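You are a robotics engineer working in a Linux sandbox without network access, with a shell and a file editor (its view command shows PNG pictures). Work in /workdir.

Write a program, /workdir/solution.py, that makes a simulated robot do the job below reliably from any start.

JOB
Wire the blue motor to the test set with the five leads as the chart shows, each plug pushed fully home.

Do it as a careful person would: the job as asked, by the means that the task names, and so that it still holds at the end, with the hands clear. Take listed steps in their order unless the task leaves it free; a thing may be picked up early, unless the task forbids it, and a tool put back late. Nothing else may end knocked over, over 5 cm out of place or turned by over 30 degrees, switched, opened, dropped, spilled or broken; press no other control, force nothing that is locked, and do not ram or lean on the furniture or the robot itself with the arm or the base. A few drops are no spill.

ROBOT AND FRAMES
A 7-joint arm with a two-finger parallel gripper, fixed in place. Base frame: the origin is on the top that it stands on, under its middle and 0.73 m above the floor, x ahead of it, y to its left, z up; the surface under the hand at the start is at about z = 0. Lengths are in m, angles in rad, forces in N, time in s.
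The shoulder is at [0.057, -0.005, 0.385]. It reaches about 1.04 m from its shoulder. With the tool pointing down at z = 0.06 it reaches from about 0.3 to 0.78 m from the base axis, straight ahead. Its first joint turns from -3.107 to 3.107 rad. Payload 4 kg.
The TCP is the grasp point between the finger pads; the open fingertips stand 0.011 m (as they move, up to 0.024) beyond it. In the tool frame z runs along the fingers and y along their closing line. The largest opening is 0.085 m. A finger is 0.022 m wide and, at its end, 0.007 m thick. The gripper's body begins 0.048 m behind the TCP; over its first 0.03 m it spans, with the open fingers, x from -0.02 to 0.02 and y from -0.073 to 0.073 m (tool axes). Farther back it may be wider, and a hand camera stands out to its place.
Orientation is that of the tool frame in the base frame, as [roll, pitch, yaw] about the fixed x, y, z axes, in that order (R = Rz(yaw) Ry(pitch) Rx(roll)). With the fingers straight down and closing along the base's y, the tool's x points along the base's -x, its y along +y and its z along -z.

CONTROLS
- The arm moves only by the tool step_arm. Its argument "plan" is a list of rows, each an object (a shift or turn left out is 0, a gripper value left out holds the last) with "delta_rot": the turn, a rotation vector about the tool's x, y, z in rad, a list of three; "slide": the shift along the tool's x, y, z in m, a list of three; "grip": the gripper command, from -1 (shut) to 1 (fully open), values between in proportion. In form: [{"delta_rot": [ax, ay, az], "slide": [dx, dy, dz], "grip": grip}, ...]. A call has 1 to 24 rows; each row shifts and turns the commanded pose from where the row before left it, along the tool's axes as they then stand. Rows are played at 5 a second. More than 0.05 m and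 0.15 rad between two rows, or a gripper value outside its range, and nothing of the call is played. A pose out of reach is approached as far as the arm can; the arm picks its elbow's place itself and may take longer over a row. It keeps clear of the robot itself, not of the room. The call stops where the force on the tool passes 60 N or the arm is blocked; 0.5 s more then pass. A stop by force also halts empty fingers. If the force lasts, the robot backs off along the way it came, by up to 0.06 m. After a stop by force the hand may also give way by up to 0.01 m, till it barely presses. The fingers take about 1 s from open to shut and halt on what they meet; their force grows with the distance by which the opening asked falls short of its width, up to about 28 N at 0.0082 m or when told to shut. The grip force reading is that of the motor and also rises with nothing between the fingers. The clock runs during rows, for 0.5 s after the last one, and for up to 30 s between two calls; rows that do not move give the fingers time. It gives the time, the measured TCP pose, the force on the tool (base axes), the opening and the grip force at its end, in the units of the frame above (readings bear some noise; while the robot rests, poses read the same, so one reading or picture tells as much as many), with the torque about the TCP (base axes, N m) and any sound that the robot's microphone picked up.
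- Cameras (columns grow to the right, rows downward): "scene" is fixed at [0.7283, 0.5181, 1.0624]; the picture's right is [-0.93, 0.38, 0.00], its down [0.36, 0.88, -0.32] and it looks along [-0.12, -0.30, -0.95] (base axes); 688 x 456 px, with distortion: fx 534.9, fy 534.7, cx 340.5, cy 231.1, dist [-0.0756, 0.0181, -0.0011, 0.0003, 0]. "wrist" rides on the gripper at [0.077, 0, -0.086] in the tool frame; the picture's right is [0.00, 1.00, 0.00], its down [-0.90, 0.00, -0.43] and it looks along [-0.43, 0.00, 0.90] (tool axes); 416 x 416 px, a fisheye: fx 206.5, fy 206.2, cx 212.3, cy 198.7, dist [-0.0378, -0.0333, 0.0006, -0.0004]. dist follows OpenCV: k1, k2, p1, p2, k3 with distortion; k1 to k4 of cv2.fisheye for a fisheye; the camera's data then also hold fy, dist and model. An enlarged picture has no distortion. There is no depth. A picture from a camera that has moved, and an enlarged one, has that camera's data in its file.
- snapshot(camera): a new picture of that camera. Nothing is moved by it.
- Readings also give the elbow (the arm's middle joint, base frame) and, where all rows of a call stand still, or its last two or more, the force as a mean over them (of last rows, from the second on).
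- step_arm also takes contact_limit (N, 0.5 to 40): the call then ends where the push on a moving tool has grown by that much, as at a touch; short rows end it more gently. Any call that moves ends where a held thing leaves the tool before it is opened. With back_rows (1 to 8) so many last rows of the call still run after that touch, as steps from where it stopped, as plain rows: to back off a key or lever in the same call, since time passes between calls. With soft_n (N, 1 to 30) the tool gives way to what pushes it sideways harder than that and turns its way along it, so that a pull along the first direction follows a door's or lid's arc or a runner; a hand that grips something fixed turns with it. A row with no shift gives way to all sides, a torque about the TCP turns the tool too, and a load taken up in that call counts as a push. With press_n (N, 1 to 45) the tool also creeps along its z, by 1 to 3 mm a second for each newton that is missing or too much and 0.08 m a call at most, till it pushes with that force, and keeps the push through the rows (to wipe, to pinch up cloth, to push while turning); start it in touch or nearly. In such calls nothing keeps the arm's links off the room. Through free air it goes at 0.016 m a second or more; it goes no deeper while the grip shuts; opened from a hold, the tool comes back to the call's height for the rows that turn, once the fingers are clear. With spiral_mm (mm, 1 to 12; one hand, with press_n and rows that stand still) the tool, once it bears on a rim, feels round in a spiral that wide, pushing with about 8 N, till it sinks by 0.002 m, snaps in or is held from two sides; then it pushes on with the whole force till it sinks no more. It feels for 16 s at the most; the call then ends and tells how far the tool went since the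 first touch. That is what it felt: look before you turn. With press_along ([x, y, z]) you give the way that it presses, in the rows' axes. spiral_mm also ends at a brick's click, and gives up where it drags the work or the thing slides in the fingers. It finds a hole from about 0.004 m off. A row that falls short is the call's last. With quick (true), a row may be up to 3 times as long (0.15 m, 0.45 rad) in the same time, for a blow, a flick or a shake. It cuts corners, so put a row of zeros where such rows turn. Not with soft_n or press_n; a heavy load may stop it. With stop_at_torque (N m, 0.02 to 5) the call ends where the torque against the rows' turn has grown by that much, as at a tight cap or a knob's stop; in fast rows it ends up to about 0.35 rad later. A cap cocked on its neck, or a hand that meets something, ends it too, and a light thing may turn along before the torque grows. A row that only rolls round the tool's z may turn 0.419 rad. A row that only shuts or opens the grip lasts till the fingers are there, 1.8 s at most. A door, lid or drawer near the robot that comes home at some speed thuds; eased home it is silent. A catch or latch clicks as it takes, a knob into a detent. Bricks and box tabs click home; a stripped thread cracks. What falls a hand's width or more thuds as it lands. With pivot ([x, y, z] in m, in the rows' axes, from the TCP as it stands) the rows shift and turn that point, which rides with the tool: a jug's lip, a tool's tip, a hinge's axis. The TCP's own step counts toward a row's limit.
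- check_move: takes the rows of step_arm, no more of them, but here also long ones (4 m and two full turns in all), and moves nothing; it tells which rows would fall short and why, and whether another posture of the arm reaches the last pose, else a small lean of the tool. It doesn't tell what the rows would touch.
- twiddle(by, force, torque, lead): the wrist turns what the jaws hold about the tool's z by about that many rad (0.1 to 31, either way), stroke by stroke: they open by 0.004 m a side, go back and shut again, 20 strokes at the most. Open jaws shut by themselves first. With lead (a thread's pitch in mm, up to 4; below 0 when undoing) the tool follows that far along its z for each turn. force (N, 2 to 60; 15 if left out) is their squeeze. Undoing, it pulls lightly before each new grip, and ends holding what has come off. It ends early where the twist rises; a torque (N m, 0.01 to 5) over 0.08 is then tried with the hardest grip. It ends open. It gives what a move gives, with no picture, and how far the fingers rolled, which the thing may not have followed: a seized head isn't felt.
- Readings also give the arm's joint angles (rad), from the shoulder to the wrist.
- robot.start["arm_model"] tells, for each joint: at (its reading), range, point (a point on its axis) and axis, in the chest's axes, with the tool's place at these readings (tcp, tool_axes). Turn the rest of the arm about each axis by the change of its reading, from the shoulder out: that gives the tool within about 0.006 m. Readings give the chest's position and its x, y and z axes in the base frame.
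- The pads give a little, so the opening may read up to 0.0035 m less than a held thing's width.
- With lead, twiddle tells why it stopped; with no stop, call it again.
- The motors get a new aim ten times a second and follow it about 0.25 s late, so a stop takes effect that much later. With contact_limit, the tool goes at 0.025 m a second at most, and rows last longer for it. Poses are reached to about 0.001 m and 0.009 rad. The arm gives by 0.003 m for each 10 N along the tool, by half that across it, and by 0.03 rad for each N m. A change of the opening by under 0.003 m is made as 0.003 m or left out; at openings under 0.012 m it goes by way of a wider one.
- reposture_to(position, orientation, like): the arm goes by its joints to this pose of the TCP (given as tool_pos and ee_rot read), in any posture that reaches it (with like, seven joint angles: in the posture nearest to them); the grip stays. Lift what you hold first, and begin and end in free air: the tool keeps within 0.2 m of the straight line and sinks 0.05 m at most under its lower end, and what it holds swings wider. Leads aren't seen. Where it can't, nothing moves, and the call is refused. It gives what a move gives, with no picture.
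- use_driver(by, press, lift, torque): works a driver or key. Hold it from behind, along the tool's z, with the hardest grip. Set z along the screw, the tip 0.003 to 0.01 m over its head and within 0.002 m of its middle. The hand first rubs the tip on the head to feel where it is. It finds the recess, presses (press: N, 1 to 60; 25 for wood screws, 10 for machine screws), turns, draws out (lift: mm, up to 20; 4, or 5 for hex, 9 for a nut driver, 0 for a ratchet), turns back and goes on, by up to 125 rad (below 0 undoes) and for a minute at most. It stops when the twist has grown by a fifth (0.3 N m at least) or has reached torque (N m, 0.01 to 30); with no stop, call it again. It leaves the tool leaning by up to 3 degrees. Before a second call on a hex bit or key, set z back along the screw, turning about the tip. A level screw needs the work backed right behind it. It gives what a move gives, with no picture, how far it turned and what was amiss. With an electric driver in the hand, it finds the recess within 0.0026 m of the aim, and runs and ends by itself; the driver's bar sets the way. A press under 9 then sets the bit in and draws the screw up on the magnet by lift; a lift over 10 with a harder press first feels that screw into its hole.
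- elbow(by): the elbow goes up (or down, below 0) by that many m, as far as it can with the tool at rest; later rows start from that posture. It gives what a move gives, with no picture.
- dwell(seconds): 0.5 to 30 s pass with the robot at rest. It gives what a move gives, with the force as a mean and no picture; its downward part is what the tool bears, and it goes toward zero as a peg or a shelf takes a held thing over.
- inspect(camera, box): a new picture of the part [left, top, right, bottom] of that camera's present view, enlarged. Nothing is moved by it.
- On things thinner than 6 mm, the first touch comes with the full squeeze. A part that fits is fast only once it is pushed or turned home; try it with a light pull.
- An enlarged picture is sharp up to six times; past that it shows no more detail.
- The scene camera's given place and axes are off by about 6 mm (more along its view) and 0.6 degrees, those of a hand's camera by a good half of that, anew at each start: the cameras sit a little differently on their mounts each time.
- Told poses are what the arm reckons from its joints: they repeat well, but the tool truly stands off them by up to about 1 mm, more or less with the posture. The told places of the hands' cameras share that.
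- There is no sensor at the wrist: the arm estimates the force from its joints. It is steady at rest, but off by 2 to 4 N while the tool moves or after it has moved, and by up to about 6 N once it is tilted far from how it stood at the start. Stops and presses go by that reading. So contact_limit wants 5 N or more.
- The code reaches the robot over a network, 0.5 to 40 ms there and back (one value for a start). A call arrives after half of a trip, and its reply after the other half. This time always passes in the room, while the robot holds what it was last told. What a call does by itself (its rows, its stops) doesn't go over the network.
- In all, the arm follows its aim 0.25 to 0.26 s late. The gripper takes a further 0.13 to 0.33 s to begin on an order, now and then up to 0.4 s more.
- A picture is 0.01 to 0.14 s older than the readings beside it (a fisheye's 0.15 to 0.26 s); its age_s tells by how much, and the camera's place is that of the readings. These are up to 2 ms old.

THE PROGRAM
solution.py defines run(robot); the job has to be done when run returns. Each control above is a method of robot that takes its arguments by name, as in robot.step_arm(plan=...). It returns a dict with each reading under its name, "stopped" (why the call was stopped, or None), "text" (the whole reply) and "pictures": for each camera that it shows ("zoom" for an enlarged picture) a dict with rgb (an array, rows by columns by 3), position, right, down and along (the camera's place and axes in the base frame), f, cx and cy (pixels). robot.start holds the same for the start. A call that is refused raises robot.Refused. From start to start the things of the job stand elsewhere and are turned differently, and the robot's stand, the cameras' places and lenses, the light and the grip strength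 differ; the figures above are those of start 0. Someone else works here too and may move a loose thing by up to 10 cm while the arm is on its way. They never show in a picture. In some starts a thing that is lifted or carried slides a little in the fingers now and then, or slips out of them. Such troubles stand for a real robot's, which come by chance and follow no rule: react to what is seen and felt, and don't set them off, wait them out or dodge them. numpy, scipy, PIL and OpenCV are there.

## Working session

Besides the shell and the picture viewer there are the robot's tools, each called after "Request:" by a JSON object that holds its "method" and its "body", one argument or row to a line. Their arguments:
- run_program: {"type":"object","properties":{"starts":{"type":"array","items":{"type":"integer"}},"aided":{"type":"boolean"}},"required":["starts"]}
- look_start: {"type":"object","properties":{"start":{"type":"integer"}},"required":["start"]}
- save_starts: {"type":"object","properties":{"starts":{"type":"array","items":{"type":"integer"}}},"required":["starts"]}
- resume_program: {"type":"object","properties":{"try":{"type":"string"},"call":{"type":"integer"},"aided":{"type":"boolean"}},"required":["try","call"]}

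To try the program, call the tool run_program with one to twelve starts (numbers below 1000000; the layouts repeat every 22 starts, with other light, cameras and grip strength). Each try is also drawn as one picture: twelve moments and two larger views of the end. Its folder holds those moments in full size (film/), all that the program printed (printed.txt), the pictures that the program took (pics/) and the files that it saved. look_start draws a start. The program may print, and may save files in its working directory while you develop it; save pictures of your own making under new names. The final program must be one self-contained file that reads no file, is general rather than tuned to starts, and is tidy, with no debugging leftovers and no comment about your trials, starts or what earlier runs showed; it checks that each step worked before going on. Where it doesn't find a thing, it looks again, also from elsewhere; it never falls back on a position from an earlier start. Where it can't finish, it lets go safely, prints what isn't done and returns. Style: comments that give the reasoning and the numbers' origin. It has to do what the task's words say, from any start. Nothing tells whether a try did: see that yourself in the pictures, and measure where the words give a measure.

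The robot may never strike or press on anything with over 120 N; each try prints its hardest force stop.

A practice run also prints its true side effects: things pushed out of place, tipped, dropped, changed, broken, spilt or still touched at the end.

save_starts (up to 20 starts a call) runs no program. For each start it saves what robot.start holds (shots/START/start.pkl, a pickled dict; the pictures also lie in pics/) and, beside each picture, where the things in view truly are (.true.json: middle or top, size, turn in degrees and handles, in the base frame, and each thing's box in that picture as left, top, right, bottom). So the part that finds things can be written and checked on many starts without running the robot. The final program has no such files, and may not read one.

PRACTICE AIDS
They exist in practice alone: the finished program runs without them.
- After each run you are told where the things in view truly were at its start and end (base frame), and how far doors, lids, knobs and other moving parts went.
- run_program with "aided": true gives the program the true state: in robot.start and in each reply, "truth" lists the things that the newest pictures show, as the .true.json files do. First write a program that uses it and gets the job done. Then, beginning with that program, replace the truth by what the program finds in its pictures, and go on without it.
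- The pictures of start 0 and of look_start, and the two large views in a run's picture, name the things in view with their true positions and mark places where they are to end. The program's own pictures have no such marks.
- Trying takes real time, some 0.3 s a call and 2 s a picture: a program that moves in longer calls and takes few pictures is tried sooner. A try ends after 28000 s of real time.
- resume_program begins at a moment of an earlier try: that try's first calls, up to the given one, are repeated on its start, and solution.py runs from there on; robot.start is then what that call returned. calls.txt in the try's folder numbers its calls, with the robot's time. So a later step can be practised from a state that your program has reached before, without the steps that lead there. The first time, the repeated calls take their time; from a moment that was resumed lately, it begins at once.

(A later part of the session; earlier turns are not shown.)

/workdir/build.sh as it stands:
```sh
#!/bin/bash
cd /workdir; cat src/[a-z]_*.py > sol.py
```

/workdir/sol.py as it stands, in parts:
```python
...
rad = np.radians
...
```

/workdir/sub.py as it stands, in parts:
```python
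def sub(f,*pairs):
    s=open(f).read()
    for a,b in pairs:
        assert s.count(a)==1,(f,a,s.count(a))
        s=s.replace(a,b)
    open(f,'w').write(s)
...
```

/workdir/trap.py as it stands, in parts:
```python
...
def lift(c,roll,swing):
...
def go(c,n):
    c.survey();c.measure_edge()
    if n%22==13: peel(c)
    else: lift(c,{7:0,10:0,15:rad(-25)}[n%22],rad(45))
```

```bash
cd /workdir; cat src/b_see.py src/c_plugs.py
```

```text
# ---------------------------------------------------------------- pictures

class Picture:
    """A picture with its camera; `mount` corrects the told camera pose."""

    def __init__(self, data, mount):
        self.data, self.rgb = data, data["rgb"].astype(np.float32)
        axes = np.array([data["right"], data["down"], data["along"]]).T
        self.told = frame(data["position"], Rotation.from_matrix(axes).as_matrix())
        self.pose = self.told @ mount
        self.focal = np.array([data["f"], data.get("fy", data["f"])])
        self.centre = np.array([data["cx"], data["cy"]])

    def project(self, points):
        local = (np.asarray(points, float) - self.pose[:3, 3]) @ self.pose[:3, :3]
        off_axis = np.hypot(local[..., 0], local[..., 1]) + 1e-9
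        angle = np.arctan2(off_axis, local[..., 2])
        # Only the radial terms count here; a fisheye has four, a plain lens two, an enlarged picture none.
        is_fisheye = self.data.get("model") == "fisheye"
        radius = angle if is_fisheye else np.tan(angle)
        radius = radius * np.polyval([*self.data.get("dist", [])[:4 if is_fisheye else 2][::-1], 1], radius ** 2)
        radius = np.where(angle < 1.15, radius, 50.0)      # the lens's circle ends at 66 degrees
        return local[..., :2] * (radius / off_axis)[..., None] * self.focal + self.centre

    def rays(self, pixels):
        """Directions in the camera's frame; for enlarged pictures, which have no distortion."""
        return np.c_[(pixels - self.centre) / self.focal, np.ones(len(pixels))]

    def shows(self, points):
        pixels = self.project(points)
        return np.all((pixels > 1) & (pixels < np.array(self.rgb.shape[1::-1]) - 2), axis=-1)

    def sample(self, points, image=None):
        """The picture (or an image of its size) at a two-dimensional array of points."""
        pixels = self.project(points).astype(np.float32)
        return cv2.remap(self.rgb if image is None else image, pixels[..., 0], pixels[..., 1], cv2.INTER_LINEAR)


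def plane_grid(pose, half_u, half_v, pitch):
    """Points on a frame's x-y plane: columns along its x, rows along its y."""
    u, v = np.meshgrid(*[np.arange(-round(h / pitch), round(h / pitch) + 1) * pitch for h in (half_u, half_v)])
    return apply(pose, np.dstack([u, v, np.zeros_like(u)]))


def meet_plane(camera, rays, plane):
    """Where a camera's rays meet a frame's x-y plane, in that frame."""
    local = inverse(plane) @ camera
    directions = rays @ local[:3, :3].T
    return local[:2, 3] - directions[:, :2] * (local[2, 3] / directions[:, 2:])


def find_edge(picture, bench):
    """The bench's front edge as a frame with x along it, and its contrast (a log ratio).

    It is the long straight step from light to dark within 0.15 m of the frame `bench`.
    """
    pitch, best = 0.002, (-1.0, None)
    light = np.log(picture.rgb.sum(2) + 12)
    for yaw in rad(np.arange(-16, 16.1, 0.5)):
        middle = bench @ flat_frame(-0.12, 0, 0, yaw)
        grid = plane_grid(middle, 0.42, 0.16, pitch)[:, ::5]
        top = np.where(picture.shows(grid), picture.sample(grid, light), np.nan)
        # The median along the edge passes over plugs, the arm and what stands on the floor.
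        steps = np.nan_to_num(top[:-8] + top[2:-6] - top[6:-2] - top[8:]) / 2
        scores = np.median(steps, axis=1) + 0.5 * np.clip(steps, 0, 0.6).mean(1)
        if scores.max() > best[0]:
            best = (scores.max(), middle @ frame((0, (scores.argmax() + 4) * pitch - 0.16, 0)))
    return best


# ---------------------------------------------------------------- finding the panels

PAINT = {"red": (190, 50, 45), "black": (45, 45, 45), "yellow": (220, 190, 45),
         "blue": (50, 90, 180), "green": (60, 140, 70)}


def panel_sketch(device, pitch):
    """A drawing of a panel from above, with the grid of plane_grid."""
    is_motor = device.name == "motor"
    u, v = plane_grid(frame(), *((0.058, 0.046) if is_motor else (0.114, 0.064)), pitch)[..., :2].transpose(2, 0, 1)

    def patch(u0, v0, half_u, half_v):
        return (np.abs(u - u0) < half_u) & (np.abs(v - v0) < half_v)

    sketch = np.zeros(u.shape + (3,), np.float32)
    if is_motor:
        sketch[:] = (45, 85, 135)
        sketch[patch(0, 0, 0.055, 0.043)] = 60
    else:
        sketch[:] = 200
        for side in (-1, 1):        # the two meters: a dark frame round a light dial
            sketch[patch(side * 0.079, -0.032, 0.028, 0.025)] = 50
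            sketch[patch(side * 0.079, -0.036, 0.025, 0.017)] = 205
    for colour, (set_socket, motor_socket) in CHART.items():
        u0, v0 = device.sockets[motor_socket if is_motor else set_socket]
        sketch[np.hypot(u - u0, v - v0) < RING_RADIUS] = 160 if is_motor else PAINT[colour]
    return cv2.GaussianBlur(sketch, (0, 0), 0.8)


def match_panel(picture, device, centre, reach, yaws):
    """The panel's likeliest pose within `reach` of `centre`, and the correlation there."""
    pitch = 0.003
    sketch = panel_sketch(device, pitch)
    half = reach + 0.13
    top = cv2.GaussianBlur(picture.sample(plane_grid(frame((*centre[:2], device.height)), half, half, pitch / 2)),
                           (0, 0), 1.0)
    size = 2 * round(half / pitch) + 1
    best = (-1.0, None)
    for yaw in yaws:
        axes = 2 * turn(UP * yaw)[:2, :2]
        to_top = np.c_[axes, (len(top) - 1) / 2 - axes @ np.full(2, (size - 1) / 2)]
        turned = cv2.warpAffine(top, to_top, (size, size), flags=cv2.INTER_LINEAR | cv2.WARP_INVERSE_MAP,
                                borderValue=(128, 128, 128))
        # A faint chequer keeps the correlation finite where the picture is blank.
        turned[::2, ::2] += 8
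        _, score, _, corner = cv2.minMaxLoc(cv2.matchTemplate(turned, sketch, cv2.TM_CCOEFF_NORMED))
        if score > best[0]:
            middle = (np.array(corner) + (np.array(sketch.shape[1::-1]) - size) / 2) * pitch
            best = (score, flat_frame(*centre[:2], device.height, yaw) @ frame((*middle, 0)))
    return best


def ring_rays(picture, socket, reach):
    """Camera rays to the outer edge of the socket ring within `reach` of a pose, or None."""
    pitch = 0.0004
    if not picture.shows(socket[:3, 3]):
        return None
    grid = plane_grid(socket, reach + 0.011, reach + 0.011, pitch)
    # Square roots even out the contrast between lit and shaded parts.
    tones = np.sqrt(picture.rgb)
    top = cv2.GaussianBlur(picture.sample(grid, tones), (0, 0), 1.0)
    du, dv = cv2.Sobel(top, cv2.CV_32F, 1, 0), cv2.Sobel(top, cv2.CV_32F, 0, 1)
    # Each place votes with the slope across a circle round it; the sum is taken with
    # its sign, as a ring differs from the panel in the same way all round.
    span = 2 * round(reach / pitch) + 1
    around = np.linspace(0, 2 * np.pi, 48, endpoint=False)
    spokes = np.c_[np.cos(around), np.sin(around)]
    votes = np.zeros((span, span, 3), np.float32)
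    for spoke in spokes:
        column, row = np.round((len(top) - span) / 2 + spoke * RING_RADIUS / pitch).astype(int)
        window = np.s_[row:row + span, column:column + span]
        votes += np.clip(spoke[0] * du[window] + spoke[1] * dv[window], -5, 5)
    row, column = np.unravel_index(np.linalg.norm(votes, axis=2).argmax(), (span, span))
    contrast = votes[row, column] / (np.linalg.norm(votes[row, column]) + 1e-6)
    middle = (np.array([column, row]) - (span - 1) / 2) * pitch

    radii = RING_RADIUS + np.linspace(-0.002, 0.002, 41)
    local = middle + spokes[:, None] * radii[:, None]
    points = apply(socket, np.dstack([local, np.zeros(local.shape[:2])]))
    profile = picture.sample(points) @ contrast
    slope = np.gradient(cv2.GaussianBlur(profile, (0, 1), 2.5), axis=1)
    peak = slope[:, 3:-3].argmax(1) + 3
    before, at, after = (slope[np.arange(len(peak)), peak + k] for k in (-1, 0, 1))
    radius = radii[peak] + 1e-4 * np.clip((after - before) / (2 * (2 * at - before - after) + 1e-6), -1, 1)
    edge = middle + spokes * radius[:, None]
    clear = (at > max(0.5, 0.3 * np.median(at))) & picture.shows(points[:, -1])
    keep = clear
    for tolerance in (0.001, 0.0005, 0.0003):       # shed what doesn't lie on one circle
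        if keep.sum() < 26:
            return None
        basis = np.c_[spokes, np.ones(len(spokes))]
        keep = clear & (np.abs(basis @ np.linalg.lstsq(basis[keep], radius[keep], rcond=None)[0] - radius) < tolerance)
    if keep.sum() < 26 or abs(np.mean(radius[keep]) - RING_RADIUS) > 0.0009:
        return None
    return picture.rays(picture.project(apply(socket, np.c_[edge[keep], np.zeros(keep.sum())])))


def find_rings(picture, device, reach):
    rings = {name: ring_rays(picture, device.socket(name), reach) for name in device.sockets if name not in device.wired}
    return {name: rays for name, rays in rings.items() if rays is not None}


def ring_misfit(camera, panel, sockets, rings):
    return np.concatenate([np.linalg.norm(meet_plane(camera, rays, panel) - sockets[name], axis=1) - RING_RADIUS
                           for name, rays in rings.items()])


def fit_panel(picture, device, rings, slack):
    """The panel pose that puts the rings where they are seen, and the misfit that is left.

    `slack` is how far it may be from the known one: three shifts, three turns.
    """
    def misfit(change):
        return ring_misfit(picture.pose, device.pose @ nudge(change * slack), device.sockets, rings)

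    # Edge points are good to 0.0001 m, but neighbours share their errors.
    fit = least_squares(lambda change: np.r_[misfit(change) / 0.0003, change], np.zeros(6), loss="soft_l1")
    return device.pose @ nudge(fit.x * slack), np.sqrt(np.mean(misfit(fit.x) ** 2))


def calibrate(sightings):
    """The camera's mount and the devices' poses that explain all (picture, device, rings)."""
    devices = list(dict.fromkeys(device for _, device, _ in sightings))
    # Scales of the unknowns: the mount is told to about 0.0035 m and 0.006 rad; a device
    # stands on the bench, or with one side on a cable; told tool poses are good to 0.0005 m.
    mount_scale = np.r_[[0.0035] * 3, [0.006] * 3]
    device_scale = np.array([0.02, 0.02, 0.002, 0.005, 0.01, 0.1])
    view_scale = np.r_[[0.0004] * 3, [0.001] * 3]

    def unpack(x):
        x = x.reshape(-1, 6)
        poses = {device: flat_frame(*device.pose[:2, 3], device.height, bearing(device.pose[:3, 0]))
                 @ nudge(row * device_scale) for device, row in zip(devices, x[1:])}
        return nudge(x[0] * mount_scale), poses, x[1 + len(devices):]

    def misfit(x):
        mount, poses, views = unpack(x)
        return np.concatenate([
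            ring_misfit(picture.told @ mount @ nudge(view * view_scale), poses[device], device.sockets, rings) / 0.0003
            for (picture, device, rings), view in zip(sightings, views)] + [x])

    return unpack(least_squares(misfit, np.zeros(6 * (1 + len(devices) + len(sightings)))).x)[:2]


# ---------------------------------------------------------------- finding plugs

# Hue (degrees) and strength of each lead's colour, as log ratios to the grey bench;
# in these terms light and colour cast drop out.
TINTS = {"red": (1, 0.75), "yellow": (56, 0.85), "green": (131, 0.43), "blue": (-143, 0.71)}
BODY_MIDDLE = np.array([0.0, 0.0, -BODY / 2])


def ramp(value, zero, one):
    return np.clip((value - zero) / (one - zero), 0, 1).astype(np.float32)


def plug_patch(across, along):
    """Points in a plug's middle plane, in its frame."""
    return np.array([(0, y, z) for z in along for y in across])


def hidden(eye, points, boxes):
    """Which of the points lie behind one of the boxes."""
    covered = np.zeros(np.shape(points)[:-1], bool)
    for box in boxes:
        start = apply(inverse(box.pose), eye)
        sight = apply(inverse(box.pose), points) - start + 1e-9
        a, b = (-box.half - start) / sight, (box.half - start) / sight
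        covered |= np.maximum(np.minimum(a, b).max(-1), 0) < np.minimum(np.maximum(a, b).min(-1), 1)
    return covered


def climb(score, reach, rounds):
    """The small motion (shifts, rotation vector) with the best score, on ever finer grids."""
    reach = np.array(reach, float)
    grid = np.array(list(itertools.product(*[np.linspace(-1, 1, 5) if r else [0] for r in reach])))
    best = np.zeros(6)
    for level in range(rounds):
        trials = best + grid * reach / 2 ** level
        best = trials[score(trials).argmax()]
    return best


def moved(plug, changes, points):
    """Points of a plug, for each of several small motions about its body's middle."""
    turned = (points - BODY_MIDDLE) @ turn(changes[:, 3:]).transpose(0, 2, 1)
    return apply(plug, turned + BODY_MIDDLE + changes[:, None, :3])


def after(plug, change):
    return plug @ frame(BODY_MIDDLE) @ nudge(change) @ frame(-BODY_MIDDLE)


def outline(plug, eye, side_length):
    """Points on the body's edges as seen from `eye`, and directions across them.

    These are its sides for `side_length` from the front, its front rim and its rear rim.
    """
    eye = apply(inverse(plug), eye)
    angles = np.arange(8) * np.pi / 4 + np.pi / 8
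    angles = angles[np.argsort(wrap(angles - bearing(eye)))]
    corners = np.c_[np.cos(angles), np.sin(angles), np.zeros(8)] * PLUG_RADIUS / np.cos(np.pi / 8)
    aside = wrap(bearing((eye - corners).T) - bearing(eye))
    first, last = aside.argmax(), aside.argmin()
    across = np.cross(UP, eye) / np.hypot(*eye[:2])
    sides = [corners[k] - UP * back for k in (first, last) for back in np.arange(0.002, side_length, 0.0015)]
    near, far = corners[first:last + 1], np.vstack([corners[last:], corners[:first + 1]])
    # From behind, the near half of the front rim is the outline; from in front, the far half.
    rims = [a + part * (b - a) for rim in (near if eye[2] < 0 else far, near - UP * BODY)
            for a, b in zip(rim, rim[1:]) for part in np.linspace(0.1, 0.9, 5)]
    return np.array(sides + rims), np.array([across] * len(sides) + [UP] * len(rims))


def edge_strengths(picture, plug, side_length, width):
    """A function that tells, for small motions of the plug, the contrast at each outline point."""
    points, across = outline(plug, picture.pose[:3, 3], side_length)
    pixel = np.linalg.norm(plug[:3, 3] - picture.pose[:3, 3]) / picture.focal[0]
    width = max(width, 1.5 * pixel)
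    smooth = cv2.GaussianBlur(np.sqrt(picture.rgb), (0, 0), 0.6 * width / pixel)

    def strengths(changes):
        one, other = (picture.sample(moved(plug, changes, points + side * width * across), smooth) for side in (-1, 1))
        # The root keeps a few strong foreign edges from outvoting the many right ones.
        return np.sqrt(np.linalg.norm(one - other, axis=2))

    return strengths


def fit_outline(picture, plug, reach, side_length=BODY):
    """The pose within about `reach` at which the plug's outline lies on the picture's edges."""
    for width, part in ((0.0008, 1.0), (0.0003, 0.3)):
        strengths = edge_strengths(picture, plug, side_length, width)
        plug = after(plug, climb(lambda changes: strengths(changes).sum(1), np.array(reach) * part, 4))
    return plug


def fit_held(picture, plug):
    """Where a plug really is that should be at that pose between the pads.

    The pads leave it free to slide and to swing in their plane.  The camera lies in that
    plane, so it sees the swing only as a change of length.  A shift in depth that explains
    the length puts the pin's tip where the swing does, within a tenth; so shifts will do.
    """
    ray = apply(inverse(plug), picture.pose[:3, 3]) - BODY_MIDDLE
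    changes = np.array([np.r_[depth * ray / np.linalg.norm(ray) + UP * along, 0, 0, 0]
                        for depth in np.arange(-0.008, 0.0081, 0.001) for along in np.arange(-0.01, 0.0101, 0.0004)])
    # The sides mirror in the pads, so only their first 0.007 m count.
    rims = edge_strengths(picture, plug, 0.0, 0.0004)(changes).reshape(len(changes), 2, -1).mean(2)
    plug = after(plug, changes[rims.prod(1).argmax()])
    return fit_outline(picture, plug, (0.001, 0.0008, 0.0005, 0, 0, 0), side_length=0.007)


class Plug:
    """A plug that lies loose, and the view in which it was seen."""

    def __init__(self, colour, pose, likeness, view):
        self.colour, self.pose, self.likeness, self.view = colour, pose, likeness, view
        self.middle = apply(pose, BODY_MIDDLE)
        self.yaw = bearing(pose[:3, 2])

    def boxes(self):
        return [Box(self.pose, (-PLUG_RADIUS, -PLUG_RADIUS, -BODY - 0.002), (PLUG_RADIUS, PLUG_RADIUS, 0)),
                Box(self.pose, (-PLUG_RADIUS, -0.003, -BODY - TAPER), (0.003, 0.003, PIN))]


class BenchView:
    """A picture of the bench, as maps of how much each pixel looks like each lead."""

    def __init__(self, picture, centre, radius, bench, boxes):
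        self.picture, self.bench, self.boxes = picture, bench, boxes
        self.grid = plane_grid(frame((*centre[:2], PLUG_RADIUS)), radius, radius, 0.002)
        self.in_sight = self.sees(self.grid)
        # The bench is the lightest large thing there; the floor and shadows are darker.
        colours = picture.sample(self.grid)[self.in_sight]
        colours = colours if len(colours) > 100 else picture.rgb.reshape(-1, 3)
        colours = colours[np.argsort(colours.sum(1))]
        white = np.median(colours[len(colours) * 7 // 10:len(colours) * 19 // 20], axis=0)
        red, green, blue = np.log((cv2.GaussianBlur(picture.rgb, (0, 0), 0.6) + 4) / (white + 4)).transpose(2, 0, 1)
        tint = (2 * red - green - blue) / np.sqrt(6) + 1j * (green - blue) / np.sqrt(2)
        self.paint = {colour: ramp(np.abs(tint) / strength, 0.25, 0.7)
                      * ramp(np.abs(wrap(np.angle(tint) - rad(hue))), rad(32), rad(18))
                      for colour, (hue, strength) in TINTS.items()}
        # Black is told from shadow by being narrow: darker than all within 0.01 m of it.
        dark = -(red + green + blue) / 3 * ramp(np.abs(tint), 0.33, 0.2)
        width = 2 * round(0.01 * picture.focal[0] / np.linalg.norm(picture.pose[:3, 3] - centre)) + 1
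        narrow = cv2.morphologyEx(dark.astype(np.float32), cv2.MORPH_TOPHAT, np.ones((width, width)))
        self.paint["black"] = ramp(narrow, 0.2, 0.75)

    def sees(self, points):
        return self.picture.shows(points) & ~hidden(self.picture.pose[:3, 3], points, self.boxes)

    def shares(self, colour, plug, changes):
        """The share of that colour in the body's two halves, and in four patches round it."""
        along = np.linspace(-BODY + 0.003, -0.003, 8)
        patches = [plug_patch([y], along) for y in (-0.004, 0.004, -0.0105, 0.0105)]
        patches += [plug_patch([-0.006, -0.005, 0.005, 0.006], z) for z in ((0.005, 0.008), (-0.036, -0.038))]
        paint = self.picture.sample(moved(plug, changes, np.vstack(patches)), self.paint[colour])
        return paint.reshape(len(changes), 6, -1).mean(2)

    def plug_near(self, colour, spot):
        """The likeliest plug of that colour with its body at about the spot."""
        def contrast(changes):
            shares = self.shares(colour, pose, changes)
            return shares[:, :2].mean(1) - shares[:, 2:].mean(1)

        pose = lying_plug(*spot[:2], 0.0) @ frame(-BODY_MIDDLE)
        shifts = np.arange(-0.009, 0.01, 0.003)
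        coarse = np.array([(0, y, z, yaw, 0, 0) for y in shifts for z in shifts for yaw in rad(np.arange(0, 180, 15))])
        pose = after(pose, coarse[contrast(coarse).argmax()])
        pose = after(pose, climb(contrast, (0, 0.002, 0.004, 0.15, 0, 0), 3))
        # The colour goes on at the cable's end, and stops at the pin's.
        tail = plug_patch(np.linspace(-0.004, 0.004, 7), -BODY - np.linspace(0.004, 0.028, 9))
        ends = np.array([np.zeros(6), (0, 0, 0, np.pi, 0, 0)])
        cable = self.picture.sample(moved(pose, ends, tail), self.paint[colour]).reshape(2, 9, 7).max(2).mean(1)
        pose = after(pose, ends[cable.argmax()])
        shares = self.shares(colour, pose, np.zeros((1, 6)))[0]
        return Plug(colour, pose, shares[:2].min() - (shares[2:].max() + shares[2:].mean()) / 2, self)

    def plugs(self):
        """All loose plugs in sight, the likeliest first."""
        found = []
        for colour, paint in self.paint.items():
            top = self.picture.sample(self.grid, paint)
            # Blobs as wide as a plug: blurred by 0.005 m, less blurred by 0.014 m.
            blobs = (cv2.GaussianBlur(top, (0, 0), 2.5) - cv2.GaussianBlur(top, (0, 0), 7)) * self.in_sight
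            peaks = (blobs > 0.22) & (blobs == cv2.dilate(blobs, np.ones((7, 7))))
            found += [self.plug_near(colour, spot) for spot in self.grid[peaks][np.argsort(-blobs[peaks])[:16]]]
        plugs = []
        for plug in sorted(found, key=lambda plug: -plug.likeness):
            twin = any(other.colour == plug.colour and np.linalg.norm(other.middle - plug.middle) < 0.035 for other in plugs)
            if plug.likeness > 0.45 and not twin:
                plugs.append(plug)
        return plugs

    def cable(self, plug):
        """Pieces of a plug's cable, each with its distance from the plug's front, as far as it can be followed."""
        point, heading = apply(plug.pose, (0, 0, -BODY - TAPER)) * (1, 1, 0) + UP * CABLE_RADIUS, plug.yaw + np.pi
        bends, step = rad(np.arange(-42, 43, 6)), 0.008
        for back in np.arange(BODY + TAPER + step, 0.3, step):
            ways = np.c_[np.cos(heading + bends), np.sin(heading + bends), np.zeros(len(bends))]
            # Looking 0.02 m ahead bridges the places where other cables cross it.
            paint = self.picture.sample(point + ways[:, None] * np.linspace(0.003, 0.02, 10)[:, None], self.paint[plug.colour])
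            best = (paint.mean(1) - 0.15 * np.abs(bends)).argmax()
            point, heading = point + step * ways[best], heading + bends[best]
            if paint[best].mean() < 0.2 or not self.sees(point):
                return
            yield back, Plug(plug.colour, lying_plug(*point[:2], heading + np.pi, CABLE_RADIUS), paint[best].min(), self)

    def paint_at(self, points, but=None):
        """How much the points look like any lead, or any `but` the one of that colour."""
        paint = np.max([paint for colour, paint in self.paint.items() if colour != but], 0)
        # Beyond the edge there is only the brown floor.
        return self.picture.sample(points, paint) * (apply(inverse(self.bench), points)[..., 1] < -0.005)

    def clutter(self, plug, across, along, but=None):
        """The most lead colour in a patch given in a lying plug's frame."""
        return self.paint_at(apply(plug, plug_patch(across, along))[None], but).max()

    def bare_radius(self, points, but):
        """How far the bench is seen to be bare round the points, but for one lead."""
        bare = self.in_sight & (self.paint_at(self.grid, but) < 0.4)
        radius = cv2.distanceTransform(np.pad(bare, 1).astype(np.uint8), cv2.DIST_L2, 5) * 0.002
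        cells = np.clip(np.round((points - self.grid[0, 0])[..., :2] / 0.002).astype(int) + 1, 0, len(radius) - 1)
        return radius[cells[..., 1], cells[..., 0]]
```

```bash
cd /workdir; cat rec.py dbg.sh summ.py jumps.py tops.py ov.py sub.py lay.py lib.py
```

```text
"""Development only: a robot proxy that records calls, pictures and truth."""
import pickle, time, numpy as np, cv2, traceback, sys, os
KNOWN=('time_s','tool_pos','ee_rot','contact_force','wrist_torque','finger_gap','gripper_force','joint angles','elbow','chest position','chest axes',"joints allow a turn about the tool's z of",'mean force')
def out(*a):
    with open('log.txt','a') as f: print(*a,file=f)
class Rec:
    def __init__(s,robot,n0=0):
        s._r=robot;s.start=robot.start;s.Refused=robot.Refused;s.n=n0;s.last=robot.start;s.t0=time.time()
        os.makedirs('rec',exist_ok=True)
        pickle.dump(robot.start,open('start.pkl','wb'))
        s.truth=robot.start.get('truth');s.job=None
    def __getattr__(s,name):
        f=getattr(s._r,name)
        def call(**k):
            s.n+=1
            who='/'.join(fr.name for fr in traceback.extract_stack()[:-1] if fr.filename.endswith('sol.py'))[-60:]
            try: r=f(**k)
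            except s.Refused as e:
                out(s.n,name,'REFUSED',e,who);raise
            if r.get('truth'): s.truth=r['truth']
            if 'tool_pos' in r:
                s.last=r
                extra=[l[:80] for l in r['text'].split('\n') if l.split(':')[0] not in KNOWN]
                if name=='reposture_to': extra.append('like '+str(np.round(np.subtract(r['joint angles'],k['like']),2).tolist()))
                extra=[e for e in extra if not e.startswith(('hardest press','stops so far','mean force'))]
                out(s.n,name[:4],'t',r['time_s'],'p',r['tool_pos'],'F',r['contact_force'],'gap',r['finger_gap'],'q',np.round(r['joint angles'],1).tolist(),who.split('/',0)[0][-34:],extra or '')
            elif name=='check_move':
                if 'would fall short' in r['text']: out(s.n,'check',r['text'][:170],who[-30:])
            for cam,pic in r.get('pictures',{}).items():
                st={}
                if s.job is not None:
                    st=dict(mount=s.job.mount,motor=s.job.motor.pose,test_set=s.job.test_set.pose,wired=(dict(s.job.motor.wired),dict(s.job.test_set.wired)),bench=s.job.bench)
                pickle.dump(dict(pic=pic,last={a:b for a,b in s.last.items() if a not in('pictures','truth')},truth=r.get('truth'),who=who,state=st),open(f'rec/{s.n:04d}.pkl','wb'))
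                out(s.n,'pic',cam,'f',pic['f'],who[-40:])
            return r
        return call
#!/bin/bash
for d in /workdir/runs/$1; do echo -n "## $(basename $d)"; awk '/^[0-9]/{n=$1} /^DBG/{ if ($2=="rings") next; if ($2=="=====") printf "\n[%s]", n; $1=""; printf "%s;", $0}' $d/log.txt | sed "s/===== //; s/  */ /g; s/\[ /[/g; s/'//g; s/np.float64//g; s/, /,/g; s/test set/set/; s/; the commanded pose is now the measured one//; s/0\.0*\([0-9]\)/.&/g; s/\.0\./\./g; s/TROUBLE/!!/g" | grep -v "${2:-zzzz}"; echo; done
# per run: what the last truth says about the plugs, and device moves
from lib import *
for run in sorted(glob.glob('runs/'+sys.argv[1])):
    seen={};first={};moved=[]
    for f in sorted(glob.glob(run+'/rec/*.pkl')):
        d=pickle.load(open(f,'rb'))
        for t in d['truth'] or []:
            if t['name'] in('blue motor','motor test set','wiring chart'):
                if t['name'] in seen and np.linalg.norm(np.subtract(t['centre'],seen[t['name']]))>.004: moved.append((f[-8:-4],t['name'],np.round(np.subtract(t['centre'],seen[t['name']]),3).tolist()))
                seen[t['name']]=t['centre']
    print(run[5:],moved)
from lib import *
import re
for run in sorted(glob.glob('runs/'+sys.argv[1])):
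    low=[int(l.split()[0]) for l in open(run+'/log.txt') if re.match(r'\d+ (step|repo) t',l) and (eval(re.search(r' p (\[.*?\])',l).group(1))[2]<0.05 or any(w in l for w in('carry','enter','push','recover','put_down')))]
    seen={};r=[]
    for f in sorted(glob.glob(run+'/rec/*.pkl')):
        n=int(f[-8:-4]);d=pickle.load(open(f,'rb'))
        for t in d['truth'] or []:
            if 'plug' in t['name']: continue
            k=t['name']
            if k in seen:
                m,c=seen[k];dd=np.linalg.norm(np.subtract(t['centre'],c))
                if dd>.006 and ('lead' not in k or not any(m<=x<=n for x in low)): r.append((m,n,k,np.round(np.subtract(t['centre'],c),3).tolist()))
            seen[k]=(n,t['centre'])
    if r: print(run[5:],r)
# usage: tops.py run:call:colour ...   rectified overviews after these calls
from rp import *
ims=[]
for a in sys.argv[1:]:
    run,n,col=a.split(':');r=rp(run.replace('/','_start'),int(n),col)
    if not r: continue
    c,plug=r
    im=top(c,plug);cv2.putText(im,a,(4,14),0,.5,(0,0,255),1)
    mid=c.on_bench(plug.middle);px=lambda p:(int((c.on_bench(p)[0]-mid[0]+.22)*1000),int((.02-c.on_bench(p)[1])*1000))
    for b in [c.motor.boxes()[1],c.motor.boxes()[4],c.test_set.boxes()[0],STAND[0]]:
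        P=b.corners()[[0,2,6,4]];cv2.polylines(im,[np.array([px(p) for p in P])],True,(0,255,0),1)
    ims.append(im)
mont(ims,'v/m.png',4,360)
from lib import *
# usage: ov.py run who cols height [from to]
run,who,cols,h=sys.argv[1:5];lo,hi=(int(x) for x in (sys.argv[5:7] or (0,9999)))
ims=[]
for f in sorted(glob.glob(f'runs/{run}/rec/*.pkl')):
    if not lo<=int(f[-8:-4])<=hi: continue
    d=pickle.load(open(f,'rb'))
    if not any(w in d['who'] for w in who.split(',')): continue
    im=np.ascontiguousarray(d['pic']['rgb'][...,::-1])
    if 'model' in d['pic']: im=np.ascontiguousarray(im[30:290,82:342])
    im=cv2.resize(im,(int(h),int(h)),interpolation=cv2.INTER_AREA if im.shape[0]>int(h) else cv2.INTER_CUBIC)
    cv2.putText(im,f[-8:-4]+' '+d['who'].split('/')[-2][:12],(4,14),0,0.5,(0,0,255),1);ims.append(im)
mont(ims,'v/m.png',int(cols),int(h))
def sub(f,*pairs):
    s=open(f).read()
    for a,b in pairs:
        assert s.count(a)==1,(f,a,s.count(a))
        s=s.replace(a,b)
    open(f,'w').write(s)
def between(f,a,b,new):
    s=open(f).read();assert s.count(a)==1,(a,s.count(a));i=s.index(a);j=s.index(b,i) if b else len(s)
    open(f,'w').write(s[:i]+new+s[j:])
from lib import *
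from dev import truth_plugs
import os
def truth(n):
    a=json.load(open(f'shots/{n}/pics/000_scene.true.json'));b=json.load(open(f'shots/{n}/pics/000_wrist.true.json'))
    a=a if isinstance(a,list) else a['things'];b=b if isinstance(b,list) else b['things']
    for t in b:
        if not any(t['name']==s['name'] and np.allclose(t['centre'],s['centre'],atol=.002) for s in a): a.append(t)
    return a
def layout(n,cls=None):
    st=pickle.load(open(f'shots/{n}/start.pkl','rb'));c=(cls or Wiring)(FakeRobot(st))
    f=f'v/lay{n}.pkl'
    if not os.path.exists(f):
        for dev in c.devices:
            ok=c.spot(dev,Picture(st['pictures']['wrist'],np.eye(4)),np.array([.45,.1,.1]),.35)
            if not ok:
                p=st['pictures']['scene'];K=np.array([[p['f'],0,p['cx']],[0,p['fy'],p['cy']],[0,0,1]])
                q=dict(p,rgb=cv2.undistort(p['rgb'],K,np.array(p['dist'])))
                sc,pose=match_panel(Picture(q,np.eye(4)),dev,np.array([.5,.1,.1]),.4,rad(np.arange(-70,40,3)))
                print(n,dev.name,'scene',round(sc,2),np.round(pose[:3,3],3),[np.round(t['centre'],3) for t in truth(n) if t['name'] in ('blue motor','motor test set')])
                dev.pose=pose
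        pickle.dump([d.pose for d in c.devices],open(f,'wb'))
    c.motor.pose,c.test_set.pose=pickle.load(open(f,'rb'))
    return c,truth(n)
if __name__=='__main__':
  for n in range(22):
    c,T=layout(n);g=lambda s:[t for t in T if s in t['name']]
    if c.motor.pose is None or c.test_set.pose is None: continue
    ya=np.mean([bearing(np.subtract(*sorted([L['corners'][0],L['corners'][2]],key=lambda c:-c[0]))) for L in g('test lead')])
    B=inverse(flat_frame(*c.test_set.pose[:2,3],0,ya));f=lambda p:np.round(apply(B,p)[:2]*100).astype(int).tolist()
    r=f'{n:2d} y{np.degrees(ya):4.0f} base{f([0,0,0])} mot{f(c.motor.pose[:3,3])}{np.degrees(bearing(c.motor.pose[:3,0])-ya):4.0f} set{np.degrees(bearing(c.test_set.pose[:3,0])-ya):4.0f} '
    for col in('black','blue','red','green','yellow'):
        r+=col[:3]+str(sorted(f(t['centre']) for t in g(col+' plug')))[1:-1].replace(' ','')+' '
    print(r.replace(', ',','))
from sol import *
import pickle,glob,json,time,sys
from mont import mont
np.set_printoptions(precision=4,suppress=True,linewidth=160)
class FakeRobot:
    class Refused(Exception): pass
    def __init__(s,start): s.start=start
    def check_move(s,**k): return {}
def load(f,cls=None):
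    d=pickle.load(open(f,'rb'));st=d['state']
    c=(cls or Wiring)(FakeRobot(pickle.load(open(f.rsplit('/',2)[0]+'/start.pkl','rb'))))
    c.arm.reading=d['last'];c.mount=st['mount'];c.motor.pose=st['motor'];c.test_set.pose=st['test_set'];c.motor.wired,c.test_set.wired=st['wired']
    if st['bench'] is not None: c.set_bench(st['bench'])
    return c,Picture(d['pic'],st['mount']),d
def recs(pat,who):
    for f in sorted(glob.glob(f'runs/{pat}/rec/*.pkl')):
        if who in pickle.load(open(f,'rb'))['who']: yield f
def draw(p,pts=(),label='',col=(255,0,255)):
    im=np.ascontiguousarray(p.rgb[...,::-1].astype(np.uint8))
    for x in (p.project(pts) if len(pts) else []): cv2.circle(im,(int(x[0]*8),int(x[1]*8)),8,col,-1,cv2.LINE_AA,3)
    cv2.putText(im,label,(4,14),0,0.5,(0,0,255),1);return im
def tag(f): return f.split('/')[1].replace('_start','/')+'/'+f[-8:-4]
```

```bash
cd /workdir; python - <<'E'
from sub import *
sub('trap.py',("    else: lift(c,{7:0,10:0,15:rad(-25)}[n%22],rad(45))","    else: lift(c,0 if n==32 else rad(-45),rad(35))"))
E
./build.sh; python -c "import exp,trap"
```

```text
(no output)
```

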